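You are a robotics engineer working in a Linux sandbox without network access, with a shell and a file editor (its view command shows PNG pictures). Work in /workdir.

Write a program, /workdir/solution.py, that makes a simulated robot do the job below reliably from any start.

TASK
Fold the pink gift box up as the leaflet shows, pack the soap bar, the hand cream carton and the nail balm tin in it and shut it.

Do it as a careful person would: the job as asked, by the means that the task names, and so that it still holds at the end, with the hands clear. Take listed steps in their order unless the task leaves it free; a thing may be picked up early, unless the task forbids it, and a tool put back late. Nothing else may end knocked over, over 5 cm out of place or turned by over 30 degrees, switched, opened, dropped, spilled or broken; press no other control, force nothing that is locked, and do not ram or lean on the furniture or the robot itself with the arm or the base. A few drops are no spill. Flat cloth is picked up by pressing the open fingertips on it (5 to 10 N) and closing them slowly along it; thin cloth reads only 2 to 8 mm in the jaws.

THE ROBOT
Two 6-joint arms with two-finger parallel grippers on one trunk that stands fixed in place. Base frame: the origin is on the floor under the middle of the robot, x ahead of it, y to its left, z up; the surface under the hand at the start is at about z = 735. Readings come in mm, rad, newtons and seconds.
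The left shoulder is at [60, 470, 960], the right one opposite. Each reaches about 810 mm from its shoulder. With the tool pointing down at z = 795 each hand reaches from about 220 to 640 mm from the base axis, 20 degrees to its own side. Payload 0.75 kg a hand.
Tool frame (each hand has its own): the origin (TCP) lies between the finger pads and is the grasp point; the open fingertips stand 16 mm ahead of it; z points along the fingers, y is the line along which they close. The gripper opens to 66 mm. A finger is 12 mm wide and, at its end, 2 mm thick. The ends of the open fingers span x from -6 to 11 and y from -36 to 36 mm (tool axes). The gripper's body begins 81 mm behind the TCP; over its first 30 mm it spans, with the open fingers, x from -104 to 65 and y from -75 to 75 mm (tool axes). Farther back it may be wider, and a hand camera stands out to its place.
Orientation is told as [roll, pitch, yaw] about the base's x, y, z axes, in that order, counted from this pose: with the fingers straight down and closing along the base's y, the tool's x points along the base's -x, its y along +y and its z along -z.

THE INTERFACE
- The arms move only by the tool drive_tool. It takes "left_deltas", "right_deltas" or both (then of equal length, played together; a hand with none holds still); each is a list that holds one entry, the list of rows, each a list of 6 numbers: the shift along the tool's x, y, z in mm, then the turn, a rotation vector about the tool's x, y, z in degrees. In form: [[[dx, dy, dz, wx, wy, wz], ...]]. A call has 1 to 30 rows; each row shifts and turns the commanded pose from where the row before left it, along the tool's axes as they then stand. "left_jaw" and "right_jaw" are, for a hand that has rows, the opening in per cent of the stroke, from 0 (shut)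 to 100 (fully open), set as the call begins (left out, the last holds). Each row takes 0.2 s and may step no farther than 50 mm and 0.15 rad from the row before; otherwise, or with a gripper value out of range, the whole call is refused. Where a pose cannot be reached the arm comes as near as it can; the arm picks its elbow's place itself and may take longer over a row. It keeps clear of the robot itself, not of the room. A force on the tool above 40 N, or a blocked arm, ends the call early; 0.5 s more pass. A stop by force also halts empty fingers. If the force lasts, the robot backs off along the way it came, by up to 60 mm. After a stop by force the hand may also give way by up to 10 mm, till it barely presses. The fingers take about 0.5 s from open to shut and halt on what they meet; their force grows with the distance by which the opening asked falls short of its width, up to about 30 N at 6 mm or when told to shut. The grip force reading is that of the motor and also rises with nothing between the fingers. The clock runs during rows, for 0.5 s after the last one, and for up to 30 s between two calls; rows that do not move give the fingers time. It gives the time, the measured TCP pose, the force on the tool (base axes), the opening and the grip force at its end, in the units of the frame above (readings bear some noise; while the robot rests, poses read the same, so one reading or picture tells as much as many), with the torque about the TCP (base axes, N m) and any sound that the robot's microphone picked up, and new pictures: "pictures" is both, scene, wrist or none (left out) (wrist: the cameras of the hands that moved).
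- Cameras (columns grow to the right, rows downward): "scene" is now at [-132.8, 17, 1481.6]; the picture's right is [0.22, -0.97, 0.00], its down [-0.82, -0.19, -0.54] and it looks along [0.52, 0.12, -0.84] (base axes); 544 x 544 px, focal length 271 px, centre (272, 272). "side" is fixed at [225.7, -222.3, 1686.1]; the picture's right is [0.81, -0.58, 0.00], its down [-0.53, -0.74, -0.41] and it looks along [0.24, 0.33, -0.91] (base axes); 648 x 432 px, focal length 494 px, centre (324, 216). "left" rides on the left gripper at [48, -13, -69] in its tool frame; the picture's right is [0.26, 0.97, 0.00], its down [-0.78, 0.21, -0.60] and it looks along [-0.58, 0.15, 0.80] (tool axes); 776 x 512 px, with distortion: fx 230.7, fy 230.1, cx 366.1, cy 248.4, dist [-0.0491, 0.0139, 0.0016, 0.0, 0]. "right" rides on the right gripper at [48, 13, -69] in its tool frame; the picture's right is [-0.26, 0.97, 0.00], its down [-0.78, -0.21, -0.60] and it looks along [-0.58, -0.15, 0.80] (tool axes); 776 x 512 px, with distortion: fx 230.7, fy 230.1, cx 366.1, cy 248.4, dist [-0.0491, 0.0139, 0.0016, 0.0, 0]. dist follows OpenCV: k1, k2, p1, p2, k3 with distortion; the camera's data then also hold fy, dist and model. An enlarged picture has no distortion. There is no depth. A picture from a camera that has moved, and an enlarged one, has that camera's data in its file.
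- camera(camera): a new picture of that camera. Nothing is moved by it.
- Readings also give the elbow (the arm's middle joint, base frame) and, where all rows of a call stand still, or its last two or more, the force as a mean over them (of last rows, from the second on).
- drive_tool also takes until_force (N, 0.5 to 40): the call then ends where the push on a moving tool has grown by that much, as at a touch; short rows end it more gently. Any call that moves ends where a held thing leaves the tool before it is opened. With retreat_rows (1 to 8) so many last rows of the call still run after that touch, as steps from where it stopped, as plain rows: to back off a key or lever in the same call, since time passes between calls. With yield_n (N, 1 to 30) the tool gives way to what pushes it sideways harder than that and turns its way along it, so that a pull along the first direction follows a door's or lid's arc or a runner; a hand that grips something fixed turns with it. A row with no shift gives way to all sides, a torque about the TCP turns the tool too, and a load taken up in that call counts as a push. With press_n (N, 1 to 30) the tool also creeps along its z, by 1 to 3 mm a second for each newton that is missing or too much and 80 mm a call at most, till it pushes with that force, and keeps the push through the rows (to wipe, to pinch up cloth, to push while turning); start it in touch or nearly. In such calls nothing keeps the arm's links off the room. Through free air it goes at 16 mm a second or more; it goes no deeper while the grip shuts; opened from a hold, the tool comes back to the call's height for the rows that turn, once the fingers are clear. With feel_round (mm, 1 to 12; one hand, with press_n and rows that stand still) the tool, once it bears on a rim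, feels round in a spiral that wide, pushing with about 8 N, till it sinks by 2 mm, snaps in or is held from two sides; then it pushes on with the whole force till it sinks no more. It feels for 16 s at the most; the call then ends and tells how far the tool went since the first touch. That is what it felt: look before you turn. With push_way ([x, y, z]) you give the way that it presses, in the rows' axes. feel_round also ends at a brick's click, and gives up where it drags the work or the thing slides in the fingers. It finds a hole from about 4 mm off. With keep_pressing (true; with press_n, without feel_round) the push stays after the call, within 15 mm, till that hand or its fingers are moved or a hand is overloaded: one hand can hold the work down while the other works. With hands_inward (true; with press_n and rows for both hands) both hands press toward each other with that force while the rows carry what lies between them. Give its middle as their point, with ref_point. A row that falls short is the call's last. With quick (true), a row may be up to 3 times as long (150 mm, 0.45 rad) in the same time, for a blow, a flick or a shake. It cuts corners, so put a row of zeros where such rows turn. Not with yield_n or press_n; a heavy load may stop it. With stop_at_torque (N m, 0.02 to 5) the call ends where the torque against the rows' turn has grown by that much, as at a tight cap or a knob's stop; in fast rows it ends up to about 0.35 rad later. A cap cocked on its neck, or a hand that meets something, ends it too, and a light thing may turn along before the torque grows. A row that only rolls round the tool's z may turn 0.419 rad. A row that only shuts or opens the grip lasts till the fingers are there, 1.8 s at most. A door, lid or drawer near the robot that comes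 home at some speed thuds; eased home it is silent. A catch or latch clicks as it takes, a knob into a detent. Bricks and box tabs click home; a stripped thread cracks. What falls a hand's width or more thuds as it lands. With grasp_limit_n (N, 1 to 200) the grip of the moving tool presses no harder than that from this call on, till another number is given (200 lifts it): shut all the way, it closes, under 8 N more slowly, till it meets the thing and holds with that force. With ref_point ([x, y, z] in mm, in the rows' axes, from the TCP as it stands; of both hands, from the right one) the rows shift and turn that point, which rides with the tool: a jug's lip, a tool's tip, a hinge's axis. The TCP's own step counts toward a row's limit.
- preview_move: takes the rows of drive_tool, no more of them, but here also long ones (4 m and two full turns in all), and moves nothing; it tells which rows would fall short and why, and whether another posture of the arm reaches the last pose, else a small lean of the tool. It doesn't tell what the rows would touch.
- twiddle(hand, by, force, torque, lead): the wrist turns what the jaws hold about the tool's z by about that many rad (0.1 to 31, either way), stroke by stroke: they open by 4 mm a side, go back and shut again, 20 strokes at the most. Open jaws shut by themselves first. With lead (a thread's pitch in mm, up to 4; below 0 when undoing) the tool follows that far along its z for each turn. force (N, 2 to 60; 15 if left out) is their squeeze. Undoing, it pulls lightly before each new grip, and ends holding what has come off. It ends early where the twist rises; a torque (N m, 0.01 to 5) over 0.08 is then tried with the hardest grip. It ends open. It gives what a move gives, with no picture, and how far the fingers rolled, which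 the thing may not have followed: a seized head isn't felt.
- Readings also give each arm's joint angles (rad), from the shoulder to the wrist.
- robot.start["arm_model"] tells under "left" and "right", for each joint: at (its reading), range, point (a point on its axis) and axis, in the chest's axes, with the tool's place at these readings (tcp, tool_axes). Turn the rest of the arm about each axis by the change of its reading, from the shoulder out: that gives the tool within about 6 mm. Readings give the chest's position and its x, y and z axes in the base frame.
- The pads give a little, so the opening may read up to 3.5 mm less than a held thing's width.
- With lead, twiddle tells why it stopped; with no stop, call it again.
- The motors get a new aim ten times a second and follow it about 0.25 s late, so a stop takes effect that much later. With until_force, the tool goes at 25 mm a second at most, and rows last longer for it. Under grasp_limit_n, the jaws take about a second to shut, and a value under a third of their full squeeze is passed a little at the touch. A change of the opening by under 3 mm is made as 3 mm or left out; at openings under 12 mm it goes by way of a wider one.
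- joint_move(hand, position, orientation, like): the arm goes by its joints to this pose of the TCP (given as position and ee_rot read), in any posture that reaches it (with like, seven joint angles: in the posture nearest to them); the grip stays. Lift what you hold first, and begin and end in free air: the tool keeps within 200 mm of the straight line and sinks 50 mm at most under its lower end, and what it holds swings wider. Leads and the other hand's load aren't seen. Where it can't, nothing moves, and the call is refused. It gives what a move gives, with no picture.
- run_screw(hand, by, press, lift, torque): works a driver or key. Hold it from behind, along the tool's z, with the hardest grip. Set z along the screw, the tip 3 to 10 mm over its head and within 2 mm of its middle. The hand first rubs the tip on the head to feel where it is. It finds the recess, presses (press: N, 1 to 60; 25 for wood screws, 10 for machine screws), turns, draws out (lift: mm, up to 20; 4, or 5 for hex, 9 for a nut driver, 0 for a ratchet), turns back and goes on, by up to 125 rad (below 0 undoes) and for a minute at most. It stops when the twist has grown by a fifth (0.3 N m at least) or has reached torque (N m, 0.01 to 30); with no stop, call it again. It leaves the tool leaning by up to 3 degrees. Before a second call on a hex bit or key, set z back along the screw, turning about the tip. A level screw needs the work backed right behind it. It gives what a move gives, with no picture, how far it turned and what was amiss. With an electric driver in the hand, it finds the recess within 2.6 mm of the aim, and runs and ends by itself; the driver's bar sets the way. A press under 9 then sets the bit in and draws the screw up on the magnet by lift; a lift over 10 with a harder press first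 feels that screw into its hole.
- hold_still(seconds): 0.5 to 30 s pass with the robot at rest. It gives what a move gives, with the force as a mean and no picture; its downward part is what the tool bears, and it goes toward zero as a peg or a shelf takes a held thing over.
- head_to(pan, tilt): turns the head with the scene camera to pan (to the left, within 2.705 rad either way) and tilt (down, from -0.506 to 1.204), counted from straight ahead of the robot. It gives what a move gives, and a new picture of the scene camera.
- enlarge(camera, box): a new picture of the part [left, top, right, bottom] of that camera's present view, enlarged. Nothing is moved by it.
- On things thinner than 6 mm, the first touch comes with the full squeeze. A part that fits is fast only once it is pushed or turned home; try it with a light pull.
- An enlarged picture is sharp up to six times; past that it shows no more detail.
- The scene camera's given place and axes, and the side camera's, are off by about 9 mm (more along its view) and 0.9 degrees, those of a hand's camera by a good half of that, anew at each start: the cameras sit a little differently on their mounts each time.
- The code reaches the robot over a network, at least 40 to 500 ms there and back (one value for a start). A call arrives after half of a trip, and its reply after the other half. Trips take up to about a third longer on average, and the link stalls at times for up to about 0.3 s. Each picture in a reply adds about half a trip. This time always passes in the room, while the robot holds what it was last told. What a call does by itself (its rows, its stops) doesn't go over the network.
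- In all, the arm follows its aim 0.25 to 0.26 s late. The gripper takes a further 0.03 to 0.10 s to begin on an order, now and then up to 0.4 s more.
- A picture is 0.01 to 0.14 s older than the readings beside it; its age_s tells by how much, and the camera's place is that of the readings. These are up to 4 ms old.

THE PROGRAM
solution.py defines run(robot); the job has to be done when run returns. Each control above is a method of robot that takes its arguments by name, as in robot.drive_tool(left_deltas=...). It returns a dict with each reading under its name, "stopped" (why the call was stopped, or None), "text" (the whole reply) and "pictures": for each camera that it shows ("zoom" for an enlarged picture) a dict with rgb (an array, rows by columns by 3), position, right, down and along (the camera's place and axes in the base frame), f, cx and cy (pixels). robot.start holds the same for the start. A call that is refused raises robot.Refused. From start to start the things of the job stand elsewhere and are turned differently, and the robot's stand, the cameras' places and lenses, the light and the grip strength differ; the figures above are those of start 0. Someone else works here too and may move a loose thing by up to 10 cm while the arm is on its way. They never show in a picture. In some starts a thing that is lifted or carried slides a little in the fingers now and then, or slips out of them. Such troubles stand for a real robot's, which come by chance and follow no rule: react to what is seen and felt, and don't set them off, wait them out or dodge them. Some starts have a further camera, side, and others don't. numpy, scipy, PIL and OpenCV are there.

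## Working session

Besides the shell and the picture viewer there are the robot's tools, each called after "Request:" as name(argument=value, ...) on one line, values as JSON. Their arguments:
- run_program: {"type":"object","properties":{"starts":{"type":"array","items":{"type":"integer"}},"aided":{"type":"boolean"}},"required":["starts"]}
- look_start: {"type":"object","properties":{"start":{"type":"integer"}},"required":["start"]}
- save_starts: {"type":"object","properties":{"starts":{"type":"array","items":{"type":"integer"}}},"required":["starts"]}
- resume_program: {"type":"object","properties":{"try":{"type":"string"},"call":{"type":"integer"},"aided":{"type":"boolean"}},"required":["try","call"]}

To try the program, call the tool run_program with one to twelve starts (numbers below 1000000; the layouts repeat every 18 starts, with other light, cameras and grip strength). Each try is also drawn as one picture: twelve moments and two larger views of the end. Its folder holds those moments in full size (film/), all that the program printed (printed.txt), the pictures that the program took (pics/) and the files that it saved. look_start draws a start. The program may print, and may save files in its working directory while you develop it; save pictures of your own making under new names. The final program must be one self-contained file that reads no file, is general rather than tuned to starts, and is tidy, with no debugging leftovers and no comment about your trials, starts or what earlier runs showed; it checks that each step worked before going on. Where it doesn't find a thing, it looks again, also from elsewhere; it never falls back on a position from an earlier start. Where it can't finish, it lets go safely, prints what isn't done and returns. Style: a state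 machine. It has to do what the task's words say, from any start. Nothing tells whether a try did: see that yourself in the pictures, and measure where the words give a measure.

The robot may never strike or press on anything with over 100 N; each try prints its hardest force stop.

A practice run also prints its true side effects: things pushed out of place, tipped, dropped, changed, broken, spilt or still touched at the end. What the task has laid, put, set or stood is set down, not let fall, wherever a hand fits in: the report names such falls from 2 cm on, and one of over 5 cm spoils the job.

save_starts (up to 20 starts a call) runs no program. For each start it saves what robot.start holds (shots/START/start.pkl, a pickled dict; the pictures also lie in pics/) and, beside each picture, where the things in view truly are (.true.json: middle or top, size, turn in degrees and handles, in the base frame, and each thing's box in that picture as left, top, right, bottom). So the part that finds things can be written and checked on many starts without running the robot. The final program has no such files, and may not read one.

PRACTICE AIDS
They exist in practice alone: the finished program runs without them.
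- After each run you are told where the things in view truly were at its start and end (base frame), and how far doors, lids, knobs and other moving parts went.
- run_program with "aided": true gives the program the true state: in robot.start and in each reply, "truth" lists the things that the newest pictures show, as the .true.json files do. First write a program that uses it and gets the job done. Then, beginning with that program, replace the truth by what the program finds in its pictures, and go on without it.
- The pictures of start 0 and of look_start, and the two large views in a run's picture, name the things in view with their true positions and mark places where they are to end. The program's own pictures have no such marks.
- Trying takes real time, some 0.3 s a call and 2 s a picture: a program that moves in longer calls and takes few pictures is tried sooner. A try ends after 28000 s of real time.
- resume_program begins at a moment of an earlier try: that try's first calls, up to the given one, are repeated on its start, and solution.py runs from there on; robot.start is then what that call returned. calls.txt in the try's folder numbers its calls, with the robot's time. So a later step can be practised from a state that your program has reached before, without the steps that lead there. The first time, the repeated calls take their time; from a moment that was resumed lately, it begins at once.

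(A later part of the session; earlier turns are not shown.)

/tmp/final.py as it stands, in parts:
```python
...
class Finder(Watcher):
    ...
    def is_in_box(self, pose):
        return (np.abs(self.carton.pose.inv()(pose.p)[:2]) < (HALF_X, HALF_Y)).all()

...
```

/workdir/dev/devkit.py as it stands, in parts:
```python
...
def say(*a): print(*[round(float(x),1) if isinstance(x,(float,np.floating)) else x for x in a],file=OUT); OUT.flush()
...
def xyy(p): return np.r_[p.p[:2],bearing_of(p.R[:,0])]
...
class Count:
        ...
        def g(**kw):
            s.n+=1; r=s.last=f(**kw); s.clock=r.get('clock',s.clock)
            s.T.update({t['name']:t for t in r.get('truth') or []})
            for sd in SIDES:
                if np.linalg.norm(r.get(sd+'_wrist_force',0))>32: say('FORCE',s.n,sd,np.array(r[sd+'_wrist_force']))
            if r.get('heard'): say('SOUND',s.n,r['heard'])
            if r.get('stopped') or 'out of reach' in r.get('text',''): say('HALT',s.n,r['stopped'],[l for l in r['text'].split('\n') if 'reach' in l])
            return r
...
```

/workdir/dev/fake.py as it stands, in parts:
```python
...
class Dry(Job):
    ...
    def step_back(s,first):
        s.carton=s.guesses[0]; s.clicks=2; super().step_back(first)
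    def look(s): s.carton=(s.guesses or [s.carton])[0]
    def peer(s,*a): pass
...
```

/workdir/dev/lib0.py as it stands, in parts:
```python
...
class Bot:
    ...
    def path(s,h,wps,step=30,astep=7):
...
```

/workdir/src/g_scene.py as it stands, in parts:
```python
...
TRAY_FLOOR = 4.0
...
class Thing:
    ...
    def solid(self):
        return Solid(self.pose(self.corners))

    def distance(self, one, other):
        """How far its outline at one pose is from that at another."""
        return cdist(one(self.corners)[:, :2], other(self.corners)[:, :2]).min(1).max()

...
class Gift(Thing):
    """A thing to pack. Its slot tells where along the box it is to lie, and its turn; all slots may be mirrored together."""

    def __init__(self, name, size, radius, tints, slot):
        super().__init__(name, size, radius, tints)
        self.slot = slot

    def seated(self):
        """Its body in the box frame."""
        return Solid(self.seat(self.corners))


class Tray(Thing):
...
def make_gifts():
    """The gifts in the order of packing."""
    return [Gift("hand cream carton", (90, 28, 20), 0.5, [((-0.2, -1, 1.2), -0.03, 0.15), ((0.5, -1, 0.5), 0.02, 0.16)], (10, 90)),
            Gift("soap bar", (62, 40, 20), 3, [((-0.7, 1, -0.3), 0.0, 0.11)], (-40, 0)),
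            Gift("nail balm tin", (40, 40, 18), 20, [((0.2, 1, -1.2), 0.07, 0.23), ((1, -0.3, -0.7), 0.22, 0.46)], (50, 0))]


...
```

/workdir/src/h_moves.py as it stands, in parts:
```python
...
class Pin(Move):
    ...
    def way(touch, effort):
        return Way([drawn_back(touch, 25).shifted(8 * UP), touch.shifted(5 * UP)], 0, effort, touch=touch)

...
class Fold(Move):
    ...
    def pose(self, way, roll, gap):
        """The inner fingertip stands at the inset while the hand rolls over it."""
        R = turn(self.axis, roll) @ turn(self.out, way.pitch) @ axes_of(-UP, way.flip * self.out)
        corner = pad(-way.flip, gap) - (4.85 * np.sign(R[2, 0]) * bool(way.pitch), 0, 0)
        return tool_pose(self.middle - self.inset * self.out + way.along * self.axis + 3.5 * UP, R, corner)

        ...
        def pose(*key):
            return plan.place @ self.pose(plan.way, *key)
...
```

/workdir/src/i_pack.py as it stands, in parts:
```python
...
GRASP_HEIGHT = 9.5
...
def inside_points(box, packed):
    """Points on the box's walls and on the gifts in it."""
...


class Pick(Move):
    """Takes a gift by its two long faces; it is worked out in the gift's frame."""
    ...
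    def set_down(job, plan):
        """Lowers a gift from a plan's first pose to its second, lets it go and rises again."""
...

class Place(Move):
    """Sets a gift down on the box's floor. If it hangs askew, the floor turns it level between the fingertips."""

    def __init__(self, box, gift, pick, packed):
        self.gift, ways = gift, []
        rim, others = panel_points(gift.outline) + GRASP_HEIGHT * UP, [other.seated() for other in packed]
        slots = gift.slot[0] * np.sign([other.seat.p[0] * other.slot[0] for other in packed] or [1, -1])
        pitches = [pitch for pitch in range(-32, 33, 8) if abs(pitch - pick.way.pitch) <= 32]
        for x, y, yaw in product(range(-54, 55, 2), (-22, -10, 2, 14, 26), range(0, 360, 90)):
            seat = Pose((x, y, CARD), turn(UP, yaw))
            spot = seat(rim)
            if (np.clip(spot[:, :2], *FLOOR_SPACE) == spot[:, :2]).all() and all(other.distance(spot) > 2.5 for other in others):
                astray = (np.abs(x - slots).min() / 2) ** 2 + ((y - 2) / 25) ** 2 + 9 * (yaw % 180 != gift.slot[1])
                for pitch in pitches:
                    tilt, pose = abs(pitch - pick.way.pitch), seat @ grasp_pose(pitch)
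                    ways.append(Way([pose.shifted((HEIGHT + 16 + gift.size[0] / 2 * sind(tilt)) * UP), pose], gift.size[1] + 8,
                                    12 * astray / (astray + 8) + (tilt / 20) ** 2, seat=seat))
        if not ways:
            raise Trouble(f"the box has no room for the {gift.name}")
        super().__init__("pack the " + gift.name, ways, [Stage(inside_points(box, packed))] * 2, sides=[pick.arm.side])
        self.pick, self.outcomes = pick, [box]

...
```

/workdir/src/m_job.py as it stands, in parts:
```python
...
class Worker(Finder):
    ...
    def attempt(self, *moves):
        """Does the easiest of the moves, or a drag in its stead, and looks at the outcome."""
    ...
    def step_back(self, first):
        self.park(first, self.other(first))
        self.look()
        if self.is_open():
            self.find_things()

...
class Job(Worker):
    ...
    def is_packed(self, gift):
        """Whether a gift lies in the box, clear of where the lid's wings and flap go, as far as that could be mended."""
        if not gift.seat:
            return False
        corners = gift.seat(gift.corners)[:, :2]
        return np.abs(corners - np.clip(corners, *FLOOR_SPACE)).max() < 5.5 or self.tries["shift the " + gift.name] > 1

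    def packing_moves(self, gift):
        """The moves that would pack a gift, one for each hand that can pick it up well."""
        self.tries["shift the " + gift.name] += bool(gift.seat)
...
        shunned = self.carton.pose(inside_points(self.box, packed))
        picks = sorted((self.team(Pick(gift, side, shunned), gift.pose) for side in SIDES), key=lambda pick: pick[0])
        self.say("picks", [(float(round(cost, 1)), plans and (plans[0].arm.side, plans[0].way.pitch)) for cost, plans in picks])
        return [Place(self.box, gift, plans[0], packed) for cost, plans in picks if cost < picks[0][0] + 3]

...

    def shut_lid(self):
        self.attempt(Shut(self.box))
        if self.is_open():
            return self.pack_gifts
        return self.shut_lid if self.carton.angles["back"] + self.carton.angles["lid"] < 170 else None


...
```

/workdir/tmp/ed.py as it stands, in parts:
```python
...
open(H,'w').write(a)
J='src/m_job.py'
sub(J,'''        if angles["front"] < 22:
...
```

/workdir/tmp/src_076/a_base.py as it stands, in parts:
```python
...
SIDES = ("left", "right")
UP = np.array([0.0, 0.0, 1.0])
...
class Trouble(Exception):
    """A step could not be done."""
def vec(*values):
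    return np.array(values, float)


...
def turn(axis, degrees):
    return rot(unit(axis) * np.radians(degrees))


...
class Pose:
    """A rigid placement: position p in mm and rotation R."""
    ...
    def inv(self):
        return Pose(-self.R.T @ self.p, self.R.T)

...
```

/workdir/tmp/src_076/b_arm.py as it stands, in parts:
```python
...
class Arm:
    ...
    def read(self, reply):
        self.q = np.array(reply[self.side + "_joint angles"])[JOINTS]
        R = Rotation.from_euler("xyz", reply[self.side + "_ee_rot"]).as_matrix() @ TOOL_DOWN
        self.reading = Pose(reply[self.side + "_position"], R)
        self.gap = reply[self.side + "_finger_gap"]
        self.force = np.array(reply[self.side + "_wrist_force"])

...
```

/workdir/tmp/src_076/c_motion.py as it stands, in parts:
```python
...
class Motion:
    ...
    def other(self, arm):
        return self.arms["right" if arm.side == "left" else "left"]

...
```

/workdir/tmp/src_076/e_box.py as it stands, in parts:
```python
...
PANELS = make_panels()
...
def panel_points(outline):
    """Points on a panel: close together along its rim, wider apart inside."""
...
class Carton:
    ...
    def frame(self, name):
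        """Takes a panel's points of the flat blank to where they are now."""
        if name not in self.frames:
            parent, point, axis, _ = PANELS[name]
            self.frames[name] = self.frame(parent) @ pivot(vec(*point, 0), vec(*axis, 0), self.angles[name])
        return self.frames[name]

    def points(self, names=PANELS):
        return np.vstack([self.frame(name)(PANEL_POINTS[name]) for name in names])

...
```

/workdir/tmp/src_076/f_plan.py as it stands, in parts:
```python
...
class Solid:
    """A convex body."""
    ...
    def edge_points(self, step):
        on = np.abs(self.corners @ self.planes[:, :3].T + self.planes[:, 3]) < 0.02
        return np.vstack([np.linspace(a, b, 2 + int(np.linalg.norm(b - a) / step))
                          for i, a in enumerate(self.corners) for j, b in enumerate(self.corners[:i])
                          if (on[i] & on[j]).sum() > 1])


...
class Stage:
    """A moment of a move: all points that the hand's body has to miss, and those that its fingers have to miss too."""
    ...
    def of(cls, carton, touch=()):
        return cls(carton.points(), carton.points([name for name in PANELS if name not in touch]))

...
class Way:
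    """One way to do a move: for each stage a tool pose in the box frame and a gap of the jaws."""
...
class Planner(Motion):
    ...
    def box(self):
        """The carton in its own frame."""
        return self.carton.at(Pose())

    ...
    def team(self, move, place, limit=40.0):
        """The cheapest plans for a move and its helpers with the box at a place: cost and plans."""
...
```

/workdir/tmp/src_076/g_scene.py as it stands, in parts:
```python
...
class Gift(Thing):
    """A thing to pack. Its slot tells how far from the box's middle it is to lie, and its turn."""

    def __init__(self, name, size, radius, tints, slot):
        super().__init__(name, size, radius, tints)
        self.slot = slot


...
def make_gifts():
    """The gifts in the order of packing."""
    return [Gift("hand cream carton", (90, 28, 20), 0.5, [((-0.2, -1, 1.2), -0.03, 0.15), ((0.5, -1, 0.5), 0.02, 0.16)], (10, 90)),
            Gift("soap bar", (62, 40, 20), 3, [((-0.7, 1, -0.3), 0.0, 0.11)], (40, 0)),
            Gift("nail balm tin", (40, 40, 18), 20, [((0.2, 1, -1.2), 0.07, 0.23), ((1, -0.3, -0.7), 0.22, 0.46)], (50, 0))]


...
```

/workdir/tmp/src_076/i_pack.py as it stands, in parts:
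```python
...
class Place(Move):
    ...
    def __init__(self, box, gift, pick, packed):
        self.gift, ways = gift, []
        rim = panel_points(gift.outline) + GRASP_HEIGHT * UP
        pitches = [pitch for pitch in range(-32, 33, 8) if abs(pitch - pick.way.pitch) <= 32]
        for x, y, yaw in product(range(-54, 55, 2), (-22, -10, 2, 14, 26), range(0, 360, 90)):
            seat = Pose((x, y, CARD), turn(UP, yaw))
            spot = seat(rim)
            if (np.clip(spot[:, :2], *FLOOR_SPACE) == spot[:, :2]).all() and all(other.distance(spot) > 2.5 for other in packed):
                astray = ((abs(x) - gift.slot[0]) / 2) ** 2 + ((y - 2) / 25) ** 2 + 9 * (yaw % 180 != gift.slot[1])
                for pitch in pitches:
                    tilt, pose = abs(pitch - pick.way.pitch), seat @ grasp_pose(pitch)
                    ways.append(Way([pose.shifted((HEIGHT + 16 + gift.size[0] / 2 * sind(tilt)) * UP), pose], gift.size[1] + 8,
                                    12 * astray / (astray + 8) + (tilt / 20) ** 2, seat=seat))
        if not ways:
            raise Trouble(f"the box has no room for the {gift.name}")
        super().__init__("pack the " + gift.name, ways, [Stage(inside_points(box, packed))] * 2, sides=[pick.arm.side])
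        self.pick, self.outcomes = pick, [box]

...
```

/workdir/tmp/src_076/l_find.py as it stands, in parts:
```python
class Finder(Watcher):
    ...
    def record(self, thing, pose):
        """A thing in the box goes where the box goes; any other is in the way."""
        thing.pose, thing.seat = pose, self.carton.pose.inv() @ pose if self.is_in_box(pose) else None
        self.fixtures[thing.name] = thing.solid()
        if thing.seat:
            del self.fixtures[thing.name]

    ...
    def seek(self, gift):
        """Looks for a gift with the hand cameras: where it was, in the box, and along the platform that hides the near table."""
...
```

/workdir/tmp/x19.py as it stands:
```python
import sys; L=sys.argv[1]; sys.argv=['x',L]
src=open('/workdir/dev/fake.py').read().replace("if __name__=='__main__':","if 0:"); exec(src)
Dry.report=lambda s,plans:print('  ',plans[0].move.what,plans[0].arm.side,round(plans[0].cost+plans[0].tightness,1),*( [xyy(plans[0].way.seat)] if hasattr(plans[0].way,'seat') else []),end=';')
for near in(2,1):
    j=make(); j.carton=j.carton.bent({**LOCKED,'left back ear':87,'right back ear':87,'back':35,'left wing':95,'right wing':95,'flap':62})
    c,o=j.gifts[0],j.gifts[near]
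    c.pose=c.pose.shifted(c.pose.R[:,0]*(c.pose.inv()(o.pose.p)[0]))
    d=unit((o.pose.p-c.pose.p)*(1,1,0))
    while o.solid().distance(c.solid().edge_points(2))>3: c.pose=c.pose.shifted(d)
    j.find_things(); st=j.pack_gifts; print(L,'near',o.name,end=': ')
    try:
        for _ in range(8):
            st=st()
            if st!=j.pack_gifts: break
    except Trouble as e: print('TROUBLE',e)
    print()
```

```bash
cd /workdir && python3 - <<'E'
import sys
sys.path.insert(0,'dev'); from sub import sub
f='src/g_scene.py'
sub(f,'''    """A thing to pack. Its slot tells where along the box it is to lie, and its turn; all slots may be mirrored together."""''','''    """A thing to pack. Its slot tells how far from the box's middle it is to lie, and its turn."""''')
sub(f,'[((-0.7, 1, -0.3), 0.0, 0.11)], (-40, 0))','[((-0.7, 1, -0.3), 0.0, 0.11)], (40, 0))')
sub(f,'''
    def seated(self):
        """Its body in the box frame."""
        return Solid(self.seat(self.corners))
''','')
f='src/i_pack.py'
sub(f,'''    """Points on the box's walls and on the gifts in it."""
    return np.vstack([box.points(PANELS.keys() - {"floor"})] + [gift.seated().edge_points(5) for gift in packed])''','''    """Points on the box's walls and on top of the gifts in it."""
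    tops = [gift.seat(panel_points(gift.outline) + gift.size[2] * UP) for gift in packed]
    return np.vstack([box.points(PANELS.keys() - {"floor"}), *tops])''')
sub(f,'''[other.seated() for other in packed]
        slots = gift.slot[0] * np.sign([other.seat.p[0] * other.slot[0] for other in packed] or [1, -1])
''','''[Solid(other.seat(other.corners)) for other in packed]
''')
sub(f,'(np.abs(x - slots).min() / 2) ** 2','((abs(x) - gift.slot[0]) / 2) ** 2')
sub(f,'''class Place(Move):''','''class SetAside(Move):
    """Carries a gift to a spot on the tray that is clear of the others; it is worked out in the base frame."""

    def __init__(self, carton, tray, pick, others):
        self.gift, self.pick, ways = pick.move.gift, pick, []
        for x, y in product(range(-70, 71, 10), repeat=2):
            spot = Pose(tray.pose(vec(x, y, TRAY_FLOOR)), self.gift.pose.R)
            rim = spot(panel_points(self.gift.outline) + GRASP_HEIGHT * UP)
            if (np.abs(tray.pose.inv()(rim)) < tray.size / 2 - 10)[:, :2].all():
                room = min(other.solid().distance(rim) for other in others)
                ways.append(Way([spot @ pose for pose in pick.way.poses], pick.way.gaps, (max(0, 35 - room) / 4) ** 2, spot=spot))
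        super().__init__(f"set the {self.gift.name} aside", ways, [Stage.of(carton)] * 2, sides=[pick.arm.side])
        self.meets = pick.move.meets

    def perform(self, job, plan):
        self.pick.move.perform(job, self.pick)
        Pick.set_down(job, plan)
        job.record(self.gift, plan.way.spot)


class Place(Move):''')
f='src/m_job.py'
s=open(f).read(); a=s.index('    def packing_moves'); b=s.index('    def shut_lid')
s=s[:a]+'''    def picks(self, gift, packed):
        """For each hand that can pick a gift up well, its plan."""
        shunned = self.carton.pose(inside_points(self.box, packed))
        picks = sorted((self.team(Pick(gift, side, shunned), gift.pose) for side in SIDES), key=lambda pick: pick[0])
        self.say("picks", [(float(round(cost, 1)), plans and (plans[0].arm.side, plans[0].way.pitch)) for cost, plans in picks])
        return [plans[0] for cost, plans in picks if cost < picks[0][0] + 3]

    def make_room(self, gift, packed):
        """Sets aside a neighbour that leaves the fingers no room beside a gift."""
        loose = [other for other in self.gifts if other not in packed]
        gaps = {other: other.solid().distance(gift.solid().edge_points(3)) for other in loose if other is not gift}
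        for neighbour in sorted(gaps, key=gaps.get):
            for pick in self.picks(neighbour, packed) if gaps[neighbour] < 25 else ():
                move = SetAside(self.carton, self.tray, pick, [other for other in loose if other is not neighbour])
                for plan in self.team(move, Pose())[1]:
                    move.perform(self, plan)
                    return self.step_back(plan.arm)
        raise Trouble(f"no hand reaches the {gift.name}")

    def pack_gifts(self):
        for gift in self.gifts:
            if not gift.seen:
                self.seek(gift)
        gift = next((gift for gift in self.gifts if not self.is_packed(gift)), None)
        if not gift:
            return self.shut_lid
        self.tries["shift the " + gift.name] += bool(gift.seat)
        packed = [other for other in self.gifts if other.seat and other is not gift]
        moves = [Place(self.box, gift, pick, packed) for pick in self.picks(gift, packed)]
        if moves:
            self.attempt(*moves)
        else:
            self.make_room(gift, packed)
        return self.pack_gifts

'''+s[b:]
open(f,'w').write(s)
sub('tmp/x19.py',"for near in","SetAside.perform=lambda s,j,p,f=SetAside.perform:(print('ASIDE',s.gift.name,xyy(j.tray.pose.inv()@s.gift.pose),xyy(j.tray.pose.inv()@p.way.spot),round(p.cost,1),end=';'),f(s,j,p))\nfor near in")
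E
export OMP_NUM_THREADS=1; for L in 3 7; do timeout 500 python3 tmp/x19.py $L > tmp/o$L.txt 2>&1 & done; wait; cat tmp/o3.txt tmp/o7.txt;  for L in 13 16; do timeout 500 python3 tmp/x19.py $L > tmp/o$L.txt 2>&1 & done; wait; cat tmp/o13.txt tmp/o16.txt
```

```text
3 near nail balm tin: ASIDE nail balm tin [ -36.    44.7 -113.9] [ -60.    70.  -113.9] 2.9;Traceback (most recent call last):
  File "/workdir/tmp/x19.py", line 14, in <module>
    st=st()
  File "/workdir/src/m_job.py", line 244, in pack_gifts
    self.make_room(gift, packed)
    ~~~~~~~~~~~~~~^^^^^^^^^^^^^^
  File "/workdir/src/m_job.py", line 228, in make_room
    return self.step_back(plan.arm)
           ~~~~~~~~~~~~~~^^^^^^^^^^
  File "<string>", line 19, in step_back
IndexError: list index out of range
7 near nail balm tin: ASIDE nail balm tin [ -35.8   45.  -165.3] [  60.    20.  -165.3] 5.7;Traceback (most recent call last):
  File "/workdir/tmp/x19.py", line 14, in <module>
    st=st()
  File "/workdir/src/m_job.py", line 244, in pack_gifts
    self.make_room(gift, packed)
    ~~~~~~~~~~~~~~^^^^^^^^^^^^^^
  File "/workdir/src/m_job.py", line 228, in make_room
    return self.step_back(plan.arm)
           ~~~~~~~~~~~~~~^^^^^^^^^^
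  File "<string>", line 19, in step_back
IndexError: list index out of range
13 near nail balm tin: ASIDE nail balm tin [-36.   44.  -66.8] [-60.   70.  -66.8] 4.5;Traceback (most recent call last):
  File "/workdir/tmp/x19.py", line 14, in <module>
    st=st()
  File "/workdir/src/m_job.py", line 244, in pack_gifts
    self.make_room(gift, packed)
    ~~~~~~~~~~~~~~^^^^^^^^^^^^^^
  File "/workdir/src/m_job.py", line 228, in make_room
    return self.step_back(plan.arm)
           ~~~~~~~~~~~~~~^^^^^^^^^^
  File "<string>", line 19, in step_back
IndexError: list index out of range
16 near nail balm tin: ASIDE nail balm tin [ 35.5 -44.3 -98.8] [ 60.  -60.  -98.8] 3.9;Traceback (most recent call last):
  File "/workdir/tmp/x19.py", line 14, in <module>
    st=st()
  File "/workdir/src/m_job.py", line 244, in pack_gifts
    self.make_room(gift, packed)
    ~~~~~~~~~~~~~~^^^^^^^^^^^^^^
  File "/workdir/src/m_job.py", line 228, in make_room
    return self.step_back(plan.arm)
           ~~~~~~~~~~~~~~^^^^^^^^^^
  File "<string>", line 19, in step_back
IndexError: list index out of range
```

```bash
cd /workdir && python3 - <<'E'
import sys
sys.path.insert(0,'dev'); from sub import sub
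sub('dev/fake.py',"s.carton=s.guesses[0]; s.clicks=2","s.look(); s.clicks=2")
sub('src/m_job.py',"if gaps[neighbour] < 25 else ():","if self.tray.pose and gaps[neighbour] < 25 else ():")
E
export OMP_NUM_THREADS=1; for L in 3 7; do timeout 500 python3 tmp/x19.py $L > tmp/o$L.txt 2>&1 & done; wait; cat tmp/o3.txt tmp/o7.txt;  for L in 13 16; do timeout 500 python3 tmp/x19.py $L > tmp/o$L.txt 2>&1 & done; wait; cat tmp/o13.txt tmp/o16.txt; ./mk.sh dev/e1.py; ./dry.sh; python3 drysum.py
```

```text
3 near nail balm tin: ASIDE nail balm tin [ -36.    44.7 -113.9] [ -60.    70.  -113.9] 2.9;   pack the hand cream carton right 0.2 [10.  2. 90.];   pack the soap bar right 0.7 [-40.   2.   0.];   pack the nail balm tin right 0.2 [50.  2.  0.];
3 near soap bar: ASIDE soap bar [-37.1 -45.6   7.6] [40.  60.   7.6] 4.7;   pack the hand cream carton right 0.2 [10.  2. 90.];   pack the soap bar right 1.3 [-40.   2.   0.];   pack the nail balm tin right 0.2 [50.  2.  0.];
7 near nail balm tin: ASIDE nail balm tin [ -35.8   45.  -165.3] [  60.    20.  -165.3] 5.7;   move the box left 0.0;   pack the hand cream carton right 1.8 [ 10.   2. -90.];   pack the soap bar left 2.8 [-40.   2.   0.];   pack the nail balm tin left 0.5 [50.  2.  0.];
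7 near soap bar: ASIDE soap bar [ -36.9  -45.2 -173.3] [  40.    50.  -173.3] 9.0;   pack the hand cream carton left 0.3 [ 10.   2. -90.];   move the box left 0.2;   pack the soap bar right 2.6 [-40.   2. 180.];   pack the nail balm tin right 1.0 [ 50.   2. 180.];
13 near nail balm tin: ASIDE nail balm tin [-36.   44.  -66.8] [-60.   70.  -66.8] 4.5;   pack the hand cream carton left 0.1 [ 10.   2. -90.];   move the box left 0.0;   pack the soap bar right 1.0 [-40.   2.   0.];   pack the nail balm tin right 0.2 [ 50.   2. 180.];
13 near soap bar: ASIDE soap bar [-36.2 -46.1   5.8] [40.  60.   5.8] 5.3;   pack the hand cream carton right 6.6 [10.  2.  0.];TROUBLE the box has no room for the soap bar

16 near nail balm tin: ASIDE nail balm tin [ 35.5 -44.3 -98.8] [ 60.  -60.  -98.8] 3.9;   pack the hand cream carton left 2.3 [10.  2. 90.];   pack the soap bar left 0.2 [-40.   2.   0.];   pack the nail balm tin left 1.8 [ 50.   2. 180.];
16 near soap bar: TROUBLE no hand reaches the hand cream carton

0 fr4 fr4 fl15 [363,76,-60] fl0 fl1 flbe1 frfe2 flfe3 frbeinf [315,108,-44] frbe1 rfwinf [363,76,-60] rfw3 bfwt7 rfwi1 fbw3 flw4 flwinf [315,76,-44] flw0 frw4 frw5 ff2 ff3 sbu1 phcc1 psb8 [315,44,-60] psb1 pnbt0 slinf [387,108,-44] sl4 DONE 468 1172.2 24.5
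1 fl0 fl0 fr6 fr5 flbe1 frfe2 flfe4 frbeinf [339,108,-44] frbe2 rfwinf [363,108,-76] rfw2 bfwt8 [363,12,-44] bfwt1 rfwi2 fbw2 flw4 flwinf [363,108,-44] flw1 frw9 [291,172,-60] frw1 frw3 ff2 ff4 sbu1 phccinf [363,44,-60] phcc0 psb4 pnbt0 sl7 [387,108,-44] sl4 DONE 475 1211.2 29.8
2 fr2 fr4 fl7 [339,44,-76] fl0 fl1 frfe1 flbe2 frbe3 flfe3 rfwinf [363,12,-44] rfw3 bfwt1 rfwi2 fbw2 flw4 flwinf [267,44,-60] flw1 frw10 [267,108,-60] frw2 frw3 ff2 ff4 sbuinf [315,12,-76] sbu0 phcc0 psb1 pnbt0 slinf [339,76,-60] sl6 DONE 468 1179.4 25.1
3 fr1 fr1 fl6 fl10 [339,44,-76] fl1 frfe1 flbe2 frbe3 flfe3 rfwinf [363,12,-44] rfw3 bfwt1 rfwi2 fbw2 flw4 flwinf [315,44,-44] flw0 frw7 [339,12,4] frw2 frw3 ff1 ff3 sbu2 phcc0 psb0 pnbt0 slinf [339,12,-44] sl5 DONE 461 1156.4 25.3
4 fl13 fl13 frinf [339,140,-76] fr2 fr2 frfe2 flbe1 flfe5 frbe9 [315,76,-28] frbe1 rfwinf [363,76,-60] rfw3 bfwt7 rfwi1 fbw3 flw4 flwinf [315,76,-44] flw0 frw4 frw5 ff2 ff3 sbu1 phcc1 psb6 pnbt3 sl5 DONE 461 1162.6 19.8
5 fl1 fr2 fl3 fr4 frfe1 flbe1 frbe4 flfe5 rfwinf [363,44,-76] rfw3 bfwt4 rfwi1 fbwinf [315,44,-60] fbw2 flw1 flw5 frwinf [291,76,-44] frw3 frw4 ff2 ff3 sbu17 [339,44,-76] sbu0 phcc1 psb2 pnbt0 slinf [339,76,-60] sl6 DONE 461 1168.4 24.2
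6 fr3 fr5 fl6 fl5 flbe1 frfe1 flfeinf [387,76,-60] flfe1 frbeinf [315,108,-44] frbe1 rfwinf [387,76,-60] rfw3 bfwtinf [363,12,-44] bfwt1 rfwi2 fbw2 flw4 flwinf [339,76,-44] flw0 frw7 [267,140,-60] frw1 frw3 ff2 ff4 sbuinf [339,76,-60] sbu1 phcc3 psb6 pnbt4 sl6 DONE 475 1201.2 22.7
7 fr2 fr3 fl15 [363,204,-44] fl1 fl0 flbe1 frbe1 flfeinf [363,204,-12] flfe1 frfe2 rfw3 bfwtinf [315,44,-12] bfwt2 rfwi4 fbw4 frw5 frw5 flwinf [339,204,-28] flw1 flw2 ff2 ff4 sbu1 phcc0 psb3 pnbtinf [315,108,-76] pnbt1 slinf [363,172,-44] sl4 DONE 468 1179.6 37.4
8 fl14 fl14 fr5 [339,300,-92] fr1 fr1 flbe6 flfe8 [363,204,-60] frbe1 flfe5 frfeinf [315,300,4] frfe2 rfwinf [339,236,-28] rfw2 bfwtinf [291,76,4] bfwt4 rfwi4 fbw5 frw4 flwinf [315,236,-60] flw0 flw0 frw3 ff2 ff4 sbu0 phcc0 psb0 pnbt2 slinf [339,204,-44] sl7 DONE 483 1214.4 31.9
9 fl0 fl1 fr3 fr3 flbe1 frfe1 flfe8 [387,76,-28] flfe1 frbe3 rfw3 bfwtinf [363,12,-44] bfwt1 rfwi1 fbw2 flw4 flwinf [339,76,-44] flw0 frw7 [291,108,-44] frw2 frw4 ff2 ff3 sbu17 [363,76,-60] sbu0 phcc2 psb13 [339,12,-60] psb1 pnbt0 sl7 [387,108,-44] sl4 DONE 475 1196.2 21.7
10 fr1 fr1 fl1 fl1 flbe1 frfe1 flfe4 frbe5 rfw5 bfwt2 rfwi2 fbw3 flwinf [363,-20,-28] flw0 flw2 frwinf [363,-20,4] frw1 frw3 ff1 ff3 sbu3 phcc0 psb1 pnbt0 slinf [363,-20,-28] sl5 DONE 447 1132.4 17.1
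11 fr2 fr2 fl10 [363,140,-44] fl0 fl0 flbe1 frbe2 flfe10 [363,140,-12] flfe1 frfe6 rfw4 bfwtinf [315,44,-12] bfwt2 rfwi4 fbw4 frw5 frw5 flwinf [339,140,-28] flw0 flw2 ff2 ff3 sbu1 phccinf [315,76,4] phcc0 psb10 [315,76,-60] psb0 pnbt6 slinf [363,140,-44] sl4 DONE 475 1210.6 36.5
12 fr4 fr4 flinf [363,108,-44] fl0 fl0 flbe1 frbe3 frfe7 [339,108,-60] frfe2 flfeinf [363,172,-12] flfe1 rfw4 bfwtinf [315,44,-12] bfwt2 rfwi4 fbw4 frw5 frw5 flwinf [267,172,-60] flw0 flw2 ff2 ff4 sbuinf [291,172,-60] sbu1 phcc2 psb10 [291,172,-76] psb2 pnbtinf [291,108,-76] pnbt2 slinf [387,140,-44] sl4 DONE 489 1244.0 34.4
13 fr15 fr15 fl24 [363,300,-124] fl1 fl1 flfe8 flbe8 [339,140,-60] flbe1 frbe3 frfe4 rfwinf [363,140,-44] rfw3 bfwtinf [315,44,-12] bfwt2 rfwi4 fbw4 frw5 frw5 flwinf [267,140,-76] flw0 flw2 ff2 ff4 sbu15 [291,140,-76] sbu0 phcc0 psbinf [291,76,-76] psb1 pnbt0 slinf [363,140,-44] sl4 DONE 490 1240.4 31.8
14 fl5 fl7 fr24 [315,-20,-92] fr1 fr2 frbe1 flbe1 flfe2 frfeinf [339,-20,-92] frfe1 rfw18 [363,12,-124] rfw3 bfwt2 rfwi2 fbw4 flwinf [267,44,-60] flw0 flw1 frw10 [291,44,-140] frw0 frw5 ff1 ff3 sbu24 [291,-20,-108] sbu0 phcc0 psb0 pnbt0 slinf [315,-20,-140] sl5 DONE 475 1217.4 25.5
15 fl1 fl1 fr2 fr3 flbe1 frbe1 flfeinf [387,172,-60] flfe1 frfeinf [363,236,-12] frfe2 rfw2 bfwtinf [411,204,-108] bfwt5 rfwi5 fbwinf [339,236,-44] fbw2 flw0 flw0 frw4 frw6 ff2 ff4 sbu0 phccinf [339,140,-44] phcc5 psbinf [291,140,-92] psb9 [291,76,-76] psb2 pnbt0 slinf [363,172,-44] sl4 DONE 482 1221.2 54.6
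16 fr2 fr2 fl15 [339,268,-76] fl1 fl1 flbe5 flfe11 [387,204,-60] flfe1 frbe2 frfeinf [339,268,4] frfe1 rfw2 bfwtinf [315,108,20] bfwt6 rfwi4 fbw12 [315,268,-60] fbw2 flw0 flw0 frw1 frw3 ff2 ff4 sbu0 phccinf [315,140,-60] phcc4 psb1 pnbt1 slinf [363,172,-44] sl4 DONE 476 1197.0 52.7
17 fr3 fr3 fl6 fl5 flbe1 frbe1 flfeinf [363,140,-12] flfe1 frfe6 rfw4 bfwtinf [315,44,-12] bfwt2 rfwi4 fbw4 frw5 frw5 flwinf [315,140,-44] flw0 flw2 ff2 ff4 sbu1 phcc1 psbinf [315,76,-76] psb2 pnbt0 slinf [387,140,-44] sl4 DONE 461 1153.0 29.7
```

```bash
cd /workdir && python3 - <<'E'
import sys
sys.path.insert(0,'dev'); from sub import sub
sub('src/i_pack.py',"+ 9 * (yaw % 180 != gift.slot[1])","+ 40 * (yaw % 180 != gift.slot[1])")
sub('src/i_pack.py',"12 * astray / (astray + 8)","24 * astray / (astray + 16)")
sub('dev/fake.py',"    def look(s):","    def record(s,g,p):\n        if s.is_in_box(p) and not g.seat: say('SEAT',xyy(s.carton.pose.inv()@p))\n        super().record(g,p)\n    def look(s):")
E
export OMP_NUM_THREADS=1; for L in 13 16; do timeout 500 python3 tmp/x19.py $L > tmp/o$L.txt 2>&1 & done; wait; cat tmp/o13.txt tmp/o16.txt; ./dry.sh 15 16 4 11; python3 drysum.py 4 11 15 16 | sed 's/ .*sbu/ sbu/'; for L in 4 11 15 16; do grep SEAT /tmp/fake/$L/out.txt | tr '\n' ' '; echo; done; python3 final.py
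```

```text
13 near nail balm tin: ASIDE nail balm tin [-36.   44.  -66.8] [-60.   70.  -66.8] 4.5;   pack the hand cream carton left 0.1 [ 10.   2. -90.];   move the box left 0.0;   pack the soap bar right 1.0 [-40.   2.   0.];   pack the nail balm tin right 0.2 [ 50.   2. 180.];
13 near soap bar: ASIDE soap bar [-36.2 -46.1   5.8] [40.  60.   5.8] 5.3;   move the box left 0.0;   pack the hand cream carton right 1.4 [ 10.   2. -90.];   pack the soap bar left 0.4 [-40.   2.   0.];   pack the nail balm tin left 0.7 [50.  2.  0.];
16 near nail balm tin: ASIDE nail balm tin [ 35.5 -44.3 -98.8] [ 60.  -60.  -98.8] 3.9;   pack the hand cream carton left 2.3 [10.  2. 90.];   pack the soap bar left 0.2 [-40.   2.   0.];   pack the nail balm tin left 1.8 [ 50.   2. 180.];
16 near soap bar: TROUBLE no hand reaches the hand cream carton

4 sbu1 phcc1 psb6 pnbt3 sl5 DONE 461 1162.6 21.3
11 sbu1 phccinf [315,76,4] phcc0 psb21 [315,76,-60] psb0 pnbt6 slinf [363,140,-44] sl4 DONE 475 1210.6 37.6
15 sbu0 phccinf [339,140,-44] phcc5 psbinf [291,140,-92] psb9 [291,76,-76] psb2 pnbt0 slinf [363,172,-44] sl4 DONE 482 1221.2 54.0
16 sbu0 phccinf [315,140,-60] phcc4 psb1 pnbt1 slinf [363,172,-44] sl4 DONE 476 1197.0 51.9
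SEAT [10.  2. 90.] SEAT [-40.   2. 180.] SEAT [ 50.   2. 180.] 
SEAT [-10.   2. -90.] SEAT [40.  2.  0.] SEAT [ -50.    2. -180.] 
SEAT [ 10.   2. -90.] SEAT [ -40.    2. -180.] SEAT [  50.    2. -180.] 
SEAT [10.  2. 90.] SEAT [-40.   2.  -0.] SEAT [50.  2. -0.] 
2469 lines; longest 133 ; once only: ['__call__', '__matmul__', 'run']
```

```bash
cd /workdir && grep -n "say(\|probe(\|report(\|open(\|print(" solution.py; sed -n 1,30p solution.py; cp solution.py tmp/solution_083.py; rm -rf tmp/src_083; cp -r src tmp/src_083; pgrep -fa python | head
```

```text
2229:        if self.is_open():
2232:    def is_open(self):
2437:        if self.is_open():
2467:        print(f"Not done: {', '.join(left)} ({trouble or 'a step kept failing'}).")
2469:        print("The box is folded, packed and shut.")
import re
from collections import Counter
from contextlib import suppress
from functools import cached_property, lru_cache
from itertools import islice, product

import cv2
import numpy as np
from scipy.ndimage import gaussian_filter1d, map_coordinates
from scipy.optimize import least_squares
from scipy.spatial import ConvexHull
from scipy.spatial.distance import cdist
from scipy.spatial.transform import Rotation

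TABLE = 735.0
SIDES = ("left", "right")
UP = np.array([0.0, 0.0, 1.0])
TOOL_DOWN = np.diag([-1.0, 1.0, -1.0])


class Trouble(Exception):
    """A step could not be done."""


def vec(*values):
    return np.array(values, float)


def unit(v):
    return np.asarray(v, float) / np.linalg.norm(v, axis=-1, keepdims=True)
```

Request:
run_program(starts=[112,113,114,115,116,117,118,119,120,121,122,123])

```text
start 112: the program ran to its end; ended at 2319 s after 1013 calls; force stops 0; side effects: none; picture: runs/083_start112/film.png
truly, at the start (base frame, mm): pink gift box middle [326.0, 67.0, 736.0], turned -54.0 degrees; soap bar middle [514.0, -48.0, 750.0], turned -150.0 degrees; pink gift box inside top [327.0, 68.0, 737.0], turned -54.0 degrees; hand cream carton middle [452.0, -125.0, 750.0], turned -68.0 degrees; nail balm tin middle [551.0, -129.0, 749.0], turned -156.0 degrees; pink gift box back wall middle [396.0, 117.0, 736.0], turned to -0.0 degrees (shut 90.0, open 0.0); pink gift box left side middle [261.0, 158.0, 736.0], turned to 0.0 degrees (shut 90.0, open 0.0); pink gift box front wall middle [256.0, 17.0, 736.0], turned to -0.0 degrees (shut 90.0, open 0.0); pink gift box left back ear middle [330.0, 208.0, 736.0], turned to 0.0 degrees (shut 90.0, open 0.0); pink gift box right side middle [391.0, -24.0, 736.0], turned to -0.1 degrees (shut 90.0, open 0.0); pink gift box wall top middle [233.0, 1.0, 736.0], turned to 0.0 degrees (shut 90.0, open 0.0); pink gift box right back ear middle [460.0, 26.0, 736.0], turned to 0.0 degrees (shut 90.0, open 0.0); pink gift box lid middle [462.0, 165.0, 736.0], turned to 0.0 degrees (shut 90.0, open 0.0); pink gift box left front ear middle [191.0, 108.0, 736.0], turned to 0.0 degrees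 (shut 90.0, open 0.0); pink gift box inner wall middle [211.0, -15.0, 736.0], turned to 0.0 degrees (shut 90.0, open 0.0); pink gift box right front ear middle [321.0, -74.0, 736.0], turned to 0.1 degrees (shut 90.0, open 0.0)
truly, at the end (base frame, mm): pink gift box middle [292.0, 49.0, 736.0], turned -44.0 degrees; soap bar middle [269.0, 79.0, 747.0], turned -44.0 degrees; pink gift box inside top [293.0, 49.0, 737.0], turned -44.0 degrees; hand cream carton middle [301.0, 44.0, 747.0], turned 46.0 degrees; nail balm tin middle [330.0, 16.0, 746.0], turned -78.0 degrees; pink gift box left back ear middle [290.0, 130.0, 761.0], turned to 89.6 degrees (shut 90.0, open 0.0); gift box leaflet middle [669.0, 375.0, 868.0], turned -61.0 degrees; pink gift box left lid wing middle [235.0, 106.0, 769.0], turned to 94.8 degrees (shut 90.0, open 0.0); pink gift box left side middle [230.0, 108.0, 762.0], turned to 91.4 degrees (shut 90.0, open 0.0); pink gift box back wall middle [334.0, 92.0, 762.0], turned to 87.7 degrees (shut 90.0, open 0.0); pink gift box lid middle [296.0, 53.0, 788.0], turned to 92.2 degrees (shut 90.0, open 0.0); pink gift box right back ear middle [373.0, 50.0, 761.0], turned to 89.6 degrees (shut 90.0, open 0.0); gift goods tray middle [499.0, -108.0, 739.0], turned -153.0 degrees
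truly, parts that move: pink gift box back wall turns from 90 (shut) to 0 (open) degrees: -0 at the start, -2.6 to 90.5 on the way, 87.7 at the end; pink gift box left side turns from 90 (shut) to 0 (open) degrees: 0 at the start, 0 to 147.8 on the way, 91.4 at the end; pink gift box front wall turns from 90 (shut) to 0 (open) degrees: -0 at the start, -1 to 90.4 on the way, 89.5 at the end; pink gift box left back ear turns from 90 (shut) to 0 (open) degrees: 0 at the start, -24.6 to 147.7 on the way, 89.6 at the end; pink gift box right side turns from 90 (shut) to 0 (open) degrees: -0.1 at the start, -0.1 to 144.7 on the way, 91.4 at the end; pink gift box wall top turns from 90 (shut) to 0 (open) degrees: 0 at the start, -0.1 to 99.7 on the way, 87.6 at the end; pink gift box right back ear turns from 90 (shut) to 0 (open) degrees: 0 at the start, -9.3 to 147.9 on the way, 89.6 at the end; pink gift box lid turns from 90 (shut) to 0 (open) degrees: 0 at the start, -0.1 to 92.6 on the way, 92.2 at the end
The box is folded, packed and shut.

start 113: the program ran to its end; ended at 1823 s after 890 calls; force stops 0; side effects: none; picture: runs/083_start113/film.png
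truly, at the start (base frame, mm): pink gift box middle [344.0, 34.0, 736.0], turned -71.0 degrees; soap bar middle [568.0, -235.0, 749.0], turned 152.0 degrees; pink gift box inside top [345.0, 34.0, 737.0], turned -71.0 degrees; hand cream carton middle [470.0, -223.0, 749.0], turned -126.0 degrees; nail balm tin middle [518.0, -309.0, 748.0], turned 146.0 degrees; pink gift box back wall middle [425.0, 62.0, 736.0], turned to -0.0 degrees (shut 90.0, open 0.0); pink gift box front wall middle [263.0, 6.0, 736.0], turned to -0.0 degrees (shut 90.0, open 0.0); pink gift box left side middle [307.0, 140.0, 736.0], turned to -0.0 degrees (shut 90.0, open 0.0); pink gift box right side middle [380.0, -72.0, 736.0], turned to -0.0 degrees (shut 90.0, open 0.0); pink gift box wall top middle [236.0, -4.0, 736.0], turned to -0.0 degrees (shut 90.0, open 0.0); pink gift box left back ear middle [387.0, 167.0, 736.0], turned to 0.0 degrees (shut 90.0, open 0.0); pink gift box right back ear middle [460.0, -44.0, 736.0], turned to 0.0 degrees (shut 90.0, open 0.0); pink gift box left front ear middle [225.0, 111.0, 736.0], turned to -0.0 degrees (shut 90.0, open 0.0); pink gift box right front ear middle [298.0, -100.0, 736.0], turned to -0.0 degrees (shut 90.0, open 0.0); pink gift box inner wall middle [209.0, -13.0, 736.0], turned to -0.0 degrees (shut 90.0, open 0.0); pink gift box lid middle [502.0, 89.0, 736.0], turned to -0.0 degrees (shut 90.0, open 0.0)
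truly, at the end (base frame, mm): pink gift box middle [337.0, 38.0, 736.0], turned -45.0 degrees; soap bar middle [310.0, 66.0, 747.0], turned -45.0 degrees; pink gift box inside top [338.0, 39.0, 737.0], turned -45.0 degrees; hand cream carton middle [349.0, 32.0, 747.0], turned -136.0 degrees; nail balm tin middle [374.0, 2.0, 746.0], turned -7.0 degrees; gift goods tray middle [513.0, -252.0, 739.0], turned 146.0 degrees; pink gift box left back ear middle [336.0, 119.0, 761.0], turned to 89.5 degrees (shut 90.0, open 0.0); pink gift box left lid wing middle [281.0, 96.0, 768.0], turned to 96.1 degrees (shut 90.0, open 0.0); pink gift box left side middle [276.0, 98.0, 762.0], turned to 90.7 degrees (shut 90.0, open 0.0); pink gift box back wall middle [380.0, 81.0, 762.0], turned to 87.7 degrees (shut 90.0, open 0.0); pink gift box lid middle [341.0, 42.0, 787.0], turned to 92.8 degrees (shut 90.0, open 0.0); pink gift box right front ear middle [337.0, -43.0, 762.0], turned to 89.6 degrees (shut 90.0, open 0.0)
truly, parts that move: pink gift box back wall turns from 90 (shut) to 0 (open) degrees: -0 at the start, -6.6 to 90.5 on the way, 87.7 at the end; pink gift box front wall turns from 90 (shut) to 0 (open) degrees: -0 at the start, -0 to 89.8 on the way, 89.5 at the end; pink gift box left side turns from 90 (shut) to 0 (open) degrees: -0 at the start, -0 to 149.4 on the way, 90.7 at the end; pink gift box right side turns from 90 (shut) to 0 (open) degrees: -0 at the start, -0 to 147.7 on the way, 89.4 at the end; pink gift box wall top turns from 90 (shut) to 0 (open) degrees: -0 at the start, -0 to 99.7 on the way, 87.6 at the end; pink gift box left back ear turns from 90 (shut) to 0 (open) degrees: 0 at the start, -27.7 to 147.5 on the way, 89.5 at the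 end; pink gift box right back ear turns from 90 (shut) to 0 (open) degrees: 0 at the start, -24.2 to 149 on the way, 89.5 at the end; pink gift box left front ear turns from 90 (shut) to 0 (open) degrees: -0 at the start, -27.7 to 148.1 on the way, 89.6 at the end
The box is folded, packed and shut.

start 114: the program ran to its end; ended at 2451 s after 1187 calls; force stops 0; side effects: none; picture: runs/083_start114/film.png
truly, at the start (base frame, mm): pink gift box middle [333.0, 71.0, 736.0], turned -55.0 degrees; soap bar middle [610.0, -45.0, 749.0], turned -149.0 degrees; pink gift box inside top [334.0, 72.0, 737.0], turned -55.0 degrees; hand cream carton middle [549.0, -123.0, 749.0], turned -67.0 degrees; nail balm tin middle [648.0, -127.0, 748.0], turned -155.0 degrees; pink gift box back wall middle [404.0, 120.0, 736.0], turned to -0.0 degrees (shut 90.0, open 0.0); pink gift box left back ear middle [339.0, 211.0, 736.0], turned to 0.0 degrees (shut 90.0, open 0.0); pink gift box left lid wing middle [415.0, 252.0, 736.0], turned to 0.0 degrees (shut 90.0, open 0.0); pink gift box lid middle [471.0, 167.0, 736.0], turned to -0.0 degrees (shut 90.0, open 0.0); pink gift box left side middle [269.0, 163.0, 736.0], turned to -0.0 degrees (shut 90.0, open 0.0); pink gift box right front ear middle [327.0, -70.0, 736.0], turned to -0.0 degrees (shut 90.0, open 0.0); pink gift box lid flap middle [535.0, 212.0, 736.0], turned to -0.0 degrees (shut 90.0, open 0.0); pink gift box right back ear middle [467.0, 28.0, 736.0], turned to 0.0 degrees (shut 90.0, open 0.0); pink gift box right lid wing middle [532.0, 86.0, 736.0], turned to 0.0 degrees (shut 90.0, open 0.0); pink gift box right side middle [398.0, -21.0, 736.0], turned to -0.0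 degrees (shut 90.0, open 0.0); pink gift box front wall middle [263.0, 22.0, 736.0], turned to -0.0 degrees (shut 90.0, open 0.0)
truly, at the end (base frame, mm): pink gift box middle [326.0, 47.0, 736.0], turned -44.0 degrees; soap bar middle [316.0, 94.0, 747.0], turned -51.0 degrees; pink gift box inside top [327.0, 48.0, 737.0], turned -44.0 degrees; hand cream carton middle [329.0, 38.0, 747.0], turned -134.0 degrees; nail balm tin middle [380.0, 28.0, 746.0], turned 129.0 degrees; pink gift box left lid wing middle [273.0, 109.0, 809.0], turned to 92.4 degrees (shut 90.0, open 0.0); pink gift box left back ear middle [325.0, 129.0, 761.0], turned to 89.4 degrees (shut 90.0, open 0.0); pink gift box left side middle [265.0, 107.0, 762.0], turned to 90.5 degrees (shut 90.0, open 0.0); pink gift box lid middle [342.0, 63.0, 822.0], turned to 58.3 degrees (shut 90.0, open 0.0); pink gift box back wall middle [370.0, 92.0, 762.0], turned to 83.3 degrees (shut 90.0, open 0.0); pink gift box lid flap middle [302.0, 22.0, 839.0], turned to 91.9 degrees (shut 90.0, open 0.0); gift box leaflet middle [711.0, 312.0, 868.0], turned -50.0 degrees; pink gift box right back ear middle [408.0, 48.0, 761.0], turned to 89.4 degrees (shut 90.0, open 0.0)
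truly, parts that move: pink gift box back wall turns from 90 (shut) to 0 (open) degrees: -0 at the start, -2 to 90.5 on the way, 83.3 at the end; pink gift box left back ear turns from 90 (shut) to 0 (open) degrees: 0 at the start, -27.7 to 147.8 on the way, 89.4 at the end; pink gift box left lid wing turns from 90 (shut) to 0 (open) degrees: 0 at the start, 0 to 156.8 on the way, 92.4 at the end; pink gift box lid turns from 90 (shut) to 0 (open) degrees: -0 at the start, -0.3 to 94.8 on the way, 58.3 at the end; pink gift box left side turns from 90 (shut) to 0 (open) degrees: -0 at the start, -0 to 149 on the way, 90.5 at the end; pink gift box right front ear turns from 90 (shut) to 0 (open) degrees: -0 at the start, -27.7 to 147.8 on the way, 89.6 at the end; pink gift box lid flap turns from 90 (shut) to 0 (open) degrees: -0 at the start, -0 to 153 on the way, 91.9 at the end; pink gift box right back ear turns from 90 (shut) to 0 (open) degrees: 0 at the start, -27.7 to 148.6 on the way, 89.4 at the end
Not done: shutting the lid (a step kept failing).

start 115: the program ran to its end; ended at 2178 s after 995 calls; force stops 0; side effects: none; picture: runs/083_start115/film.png
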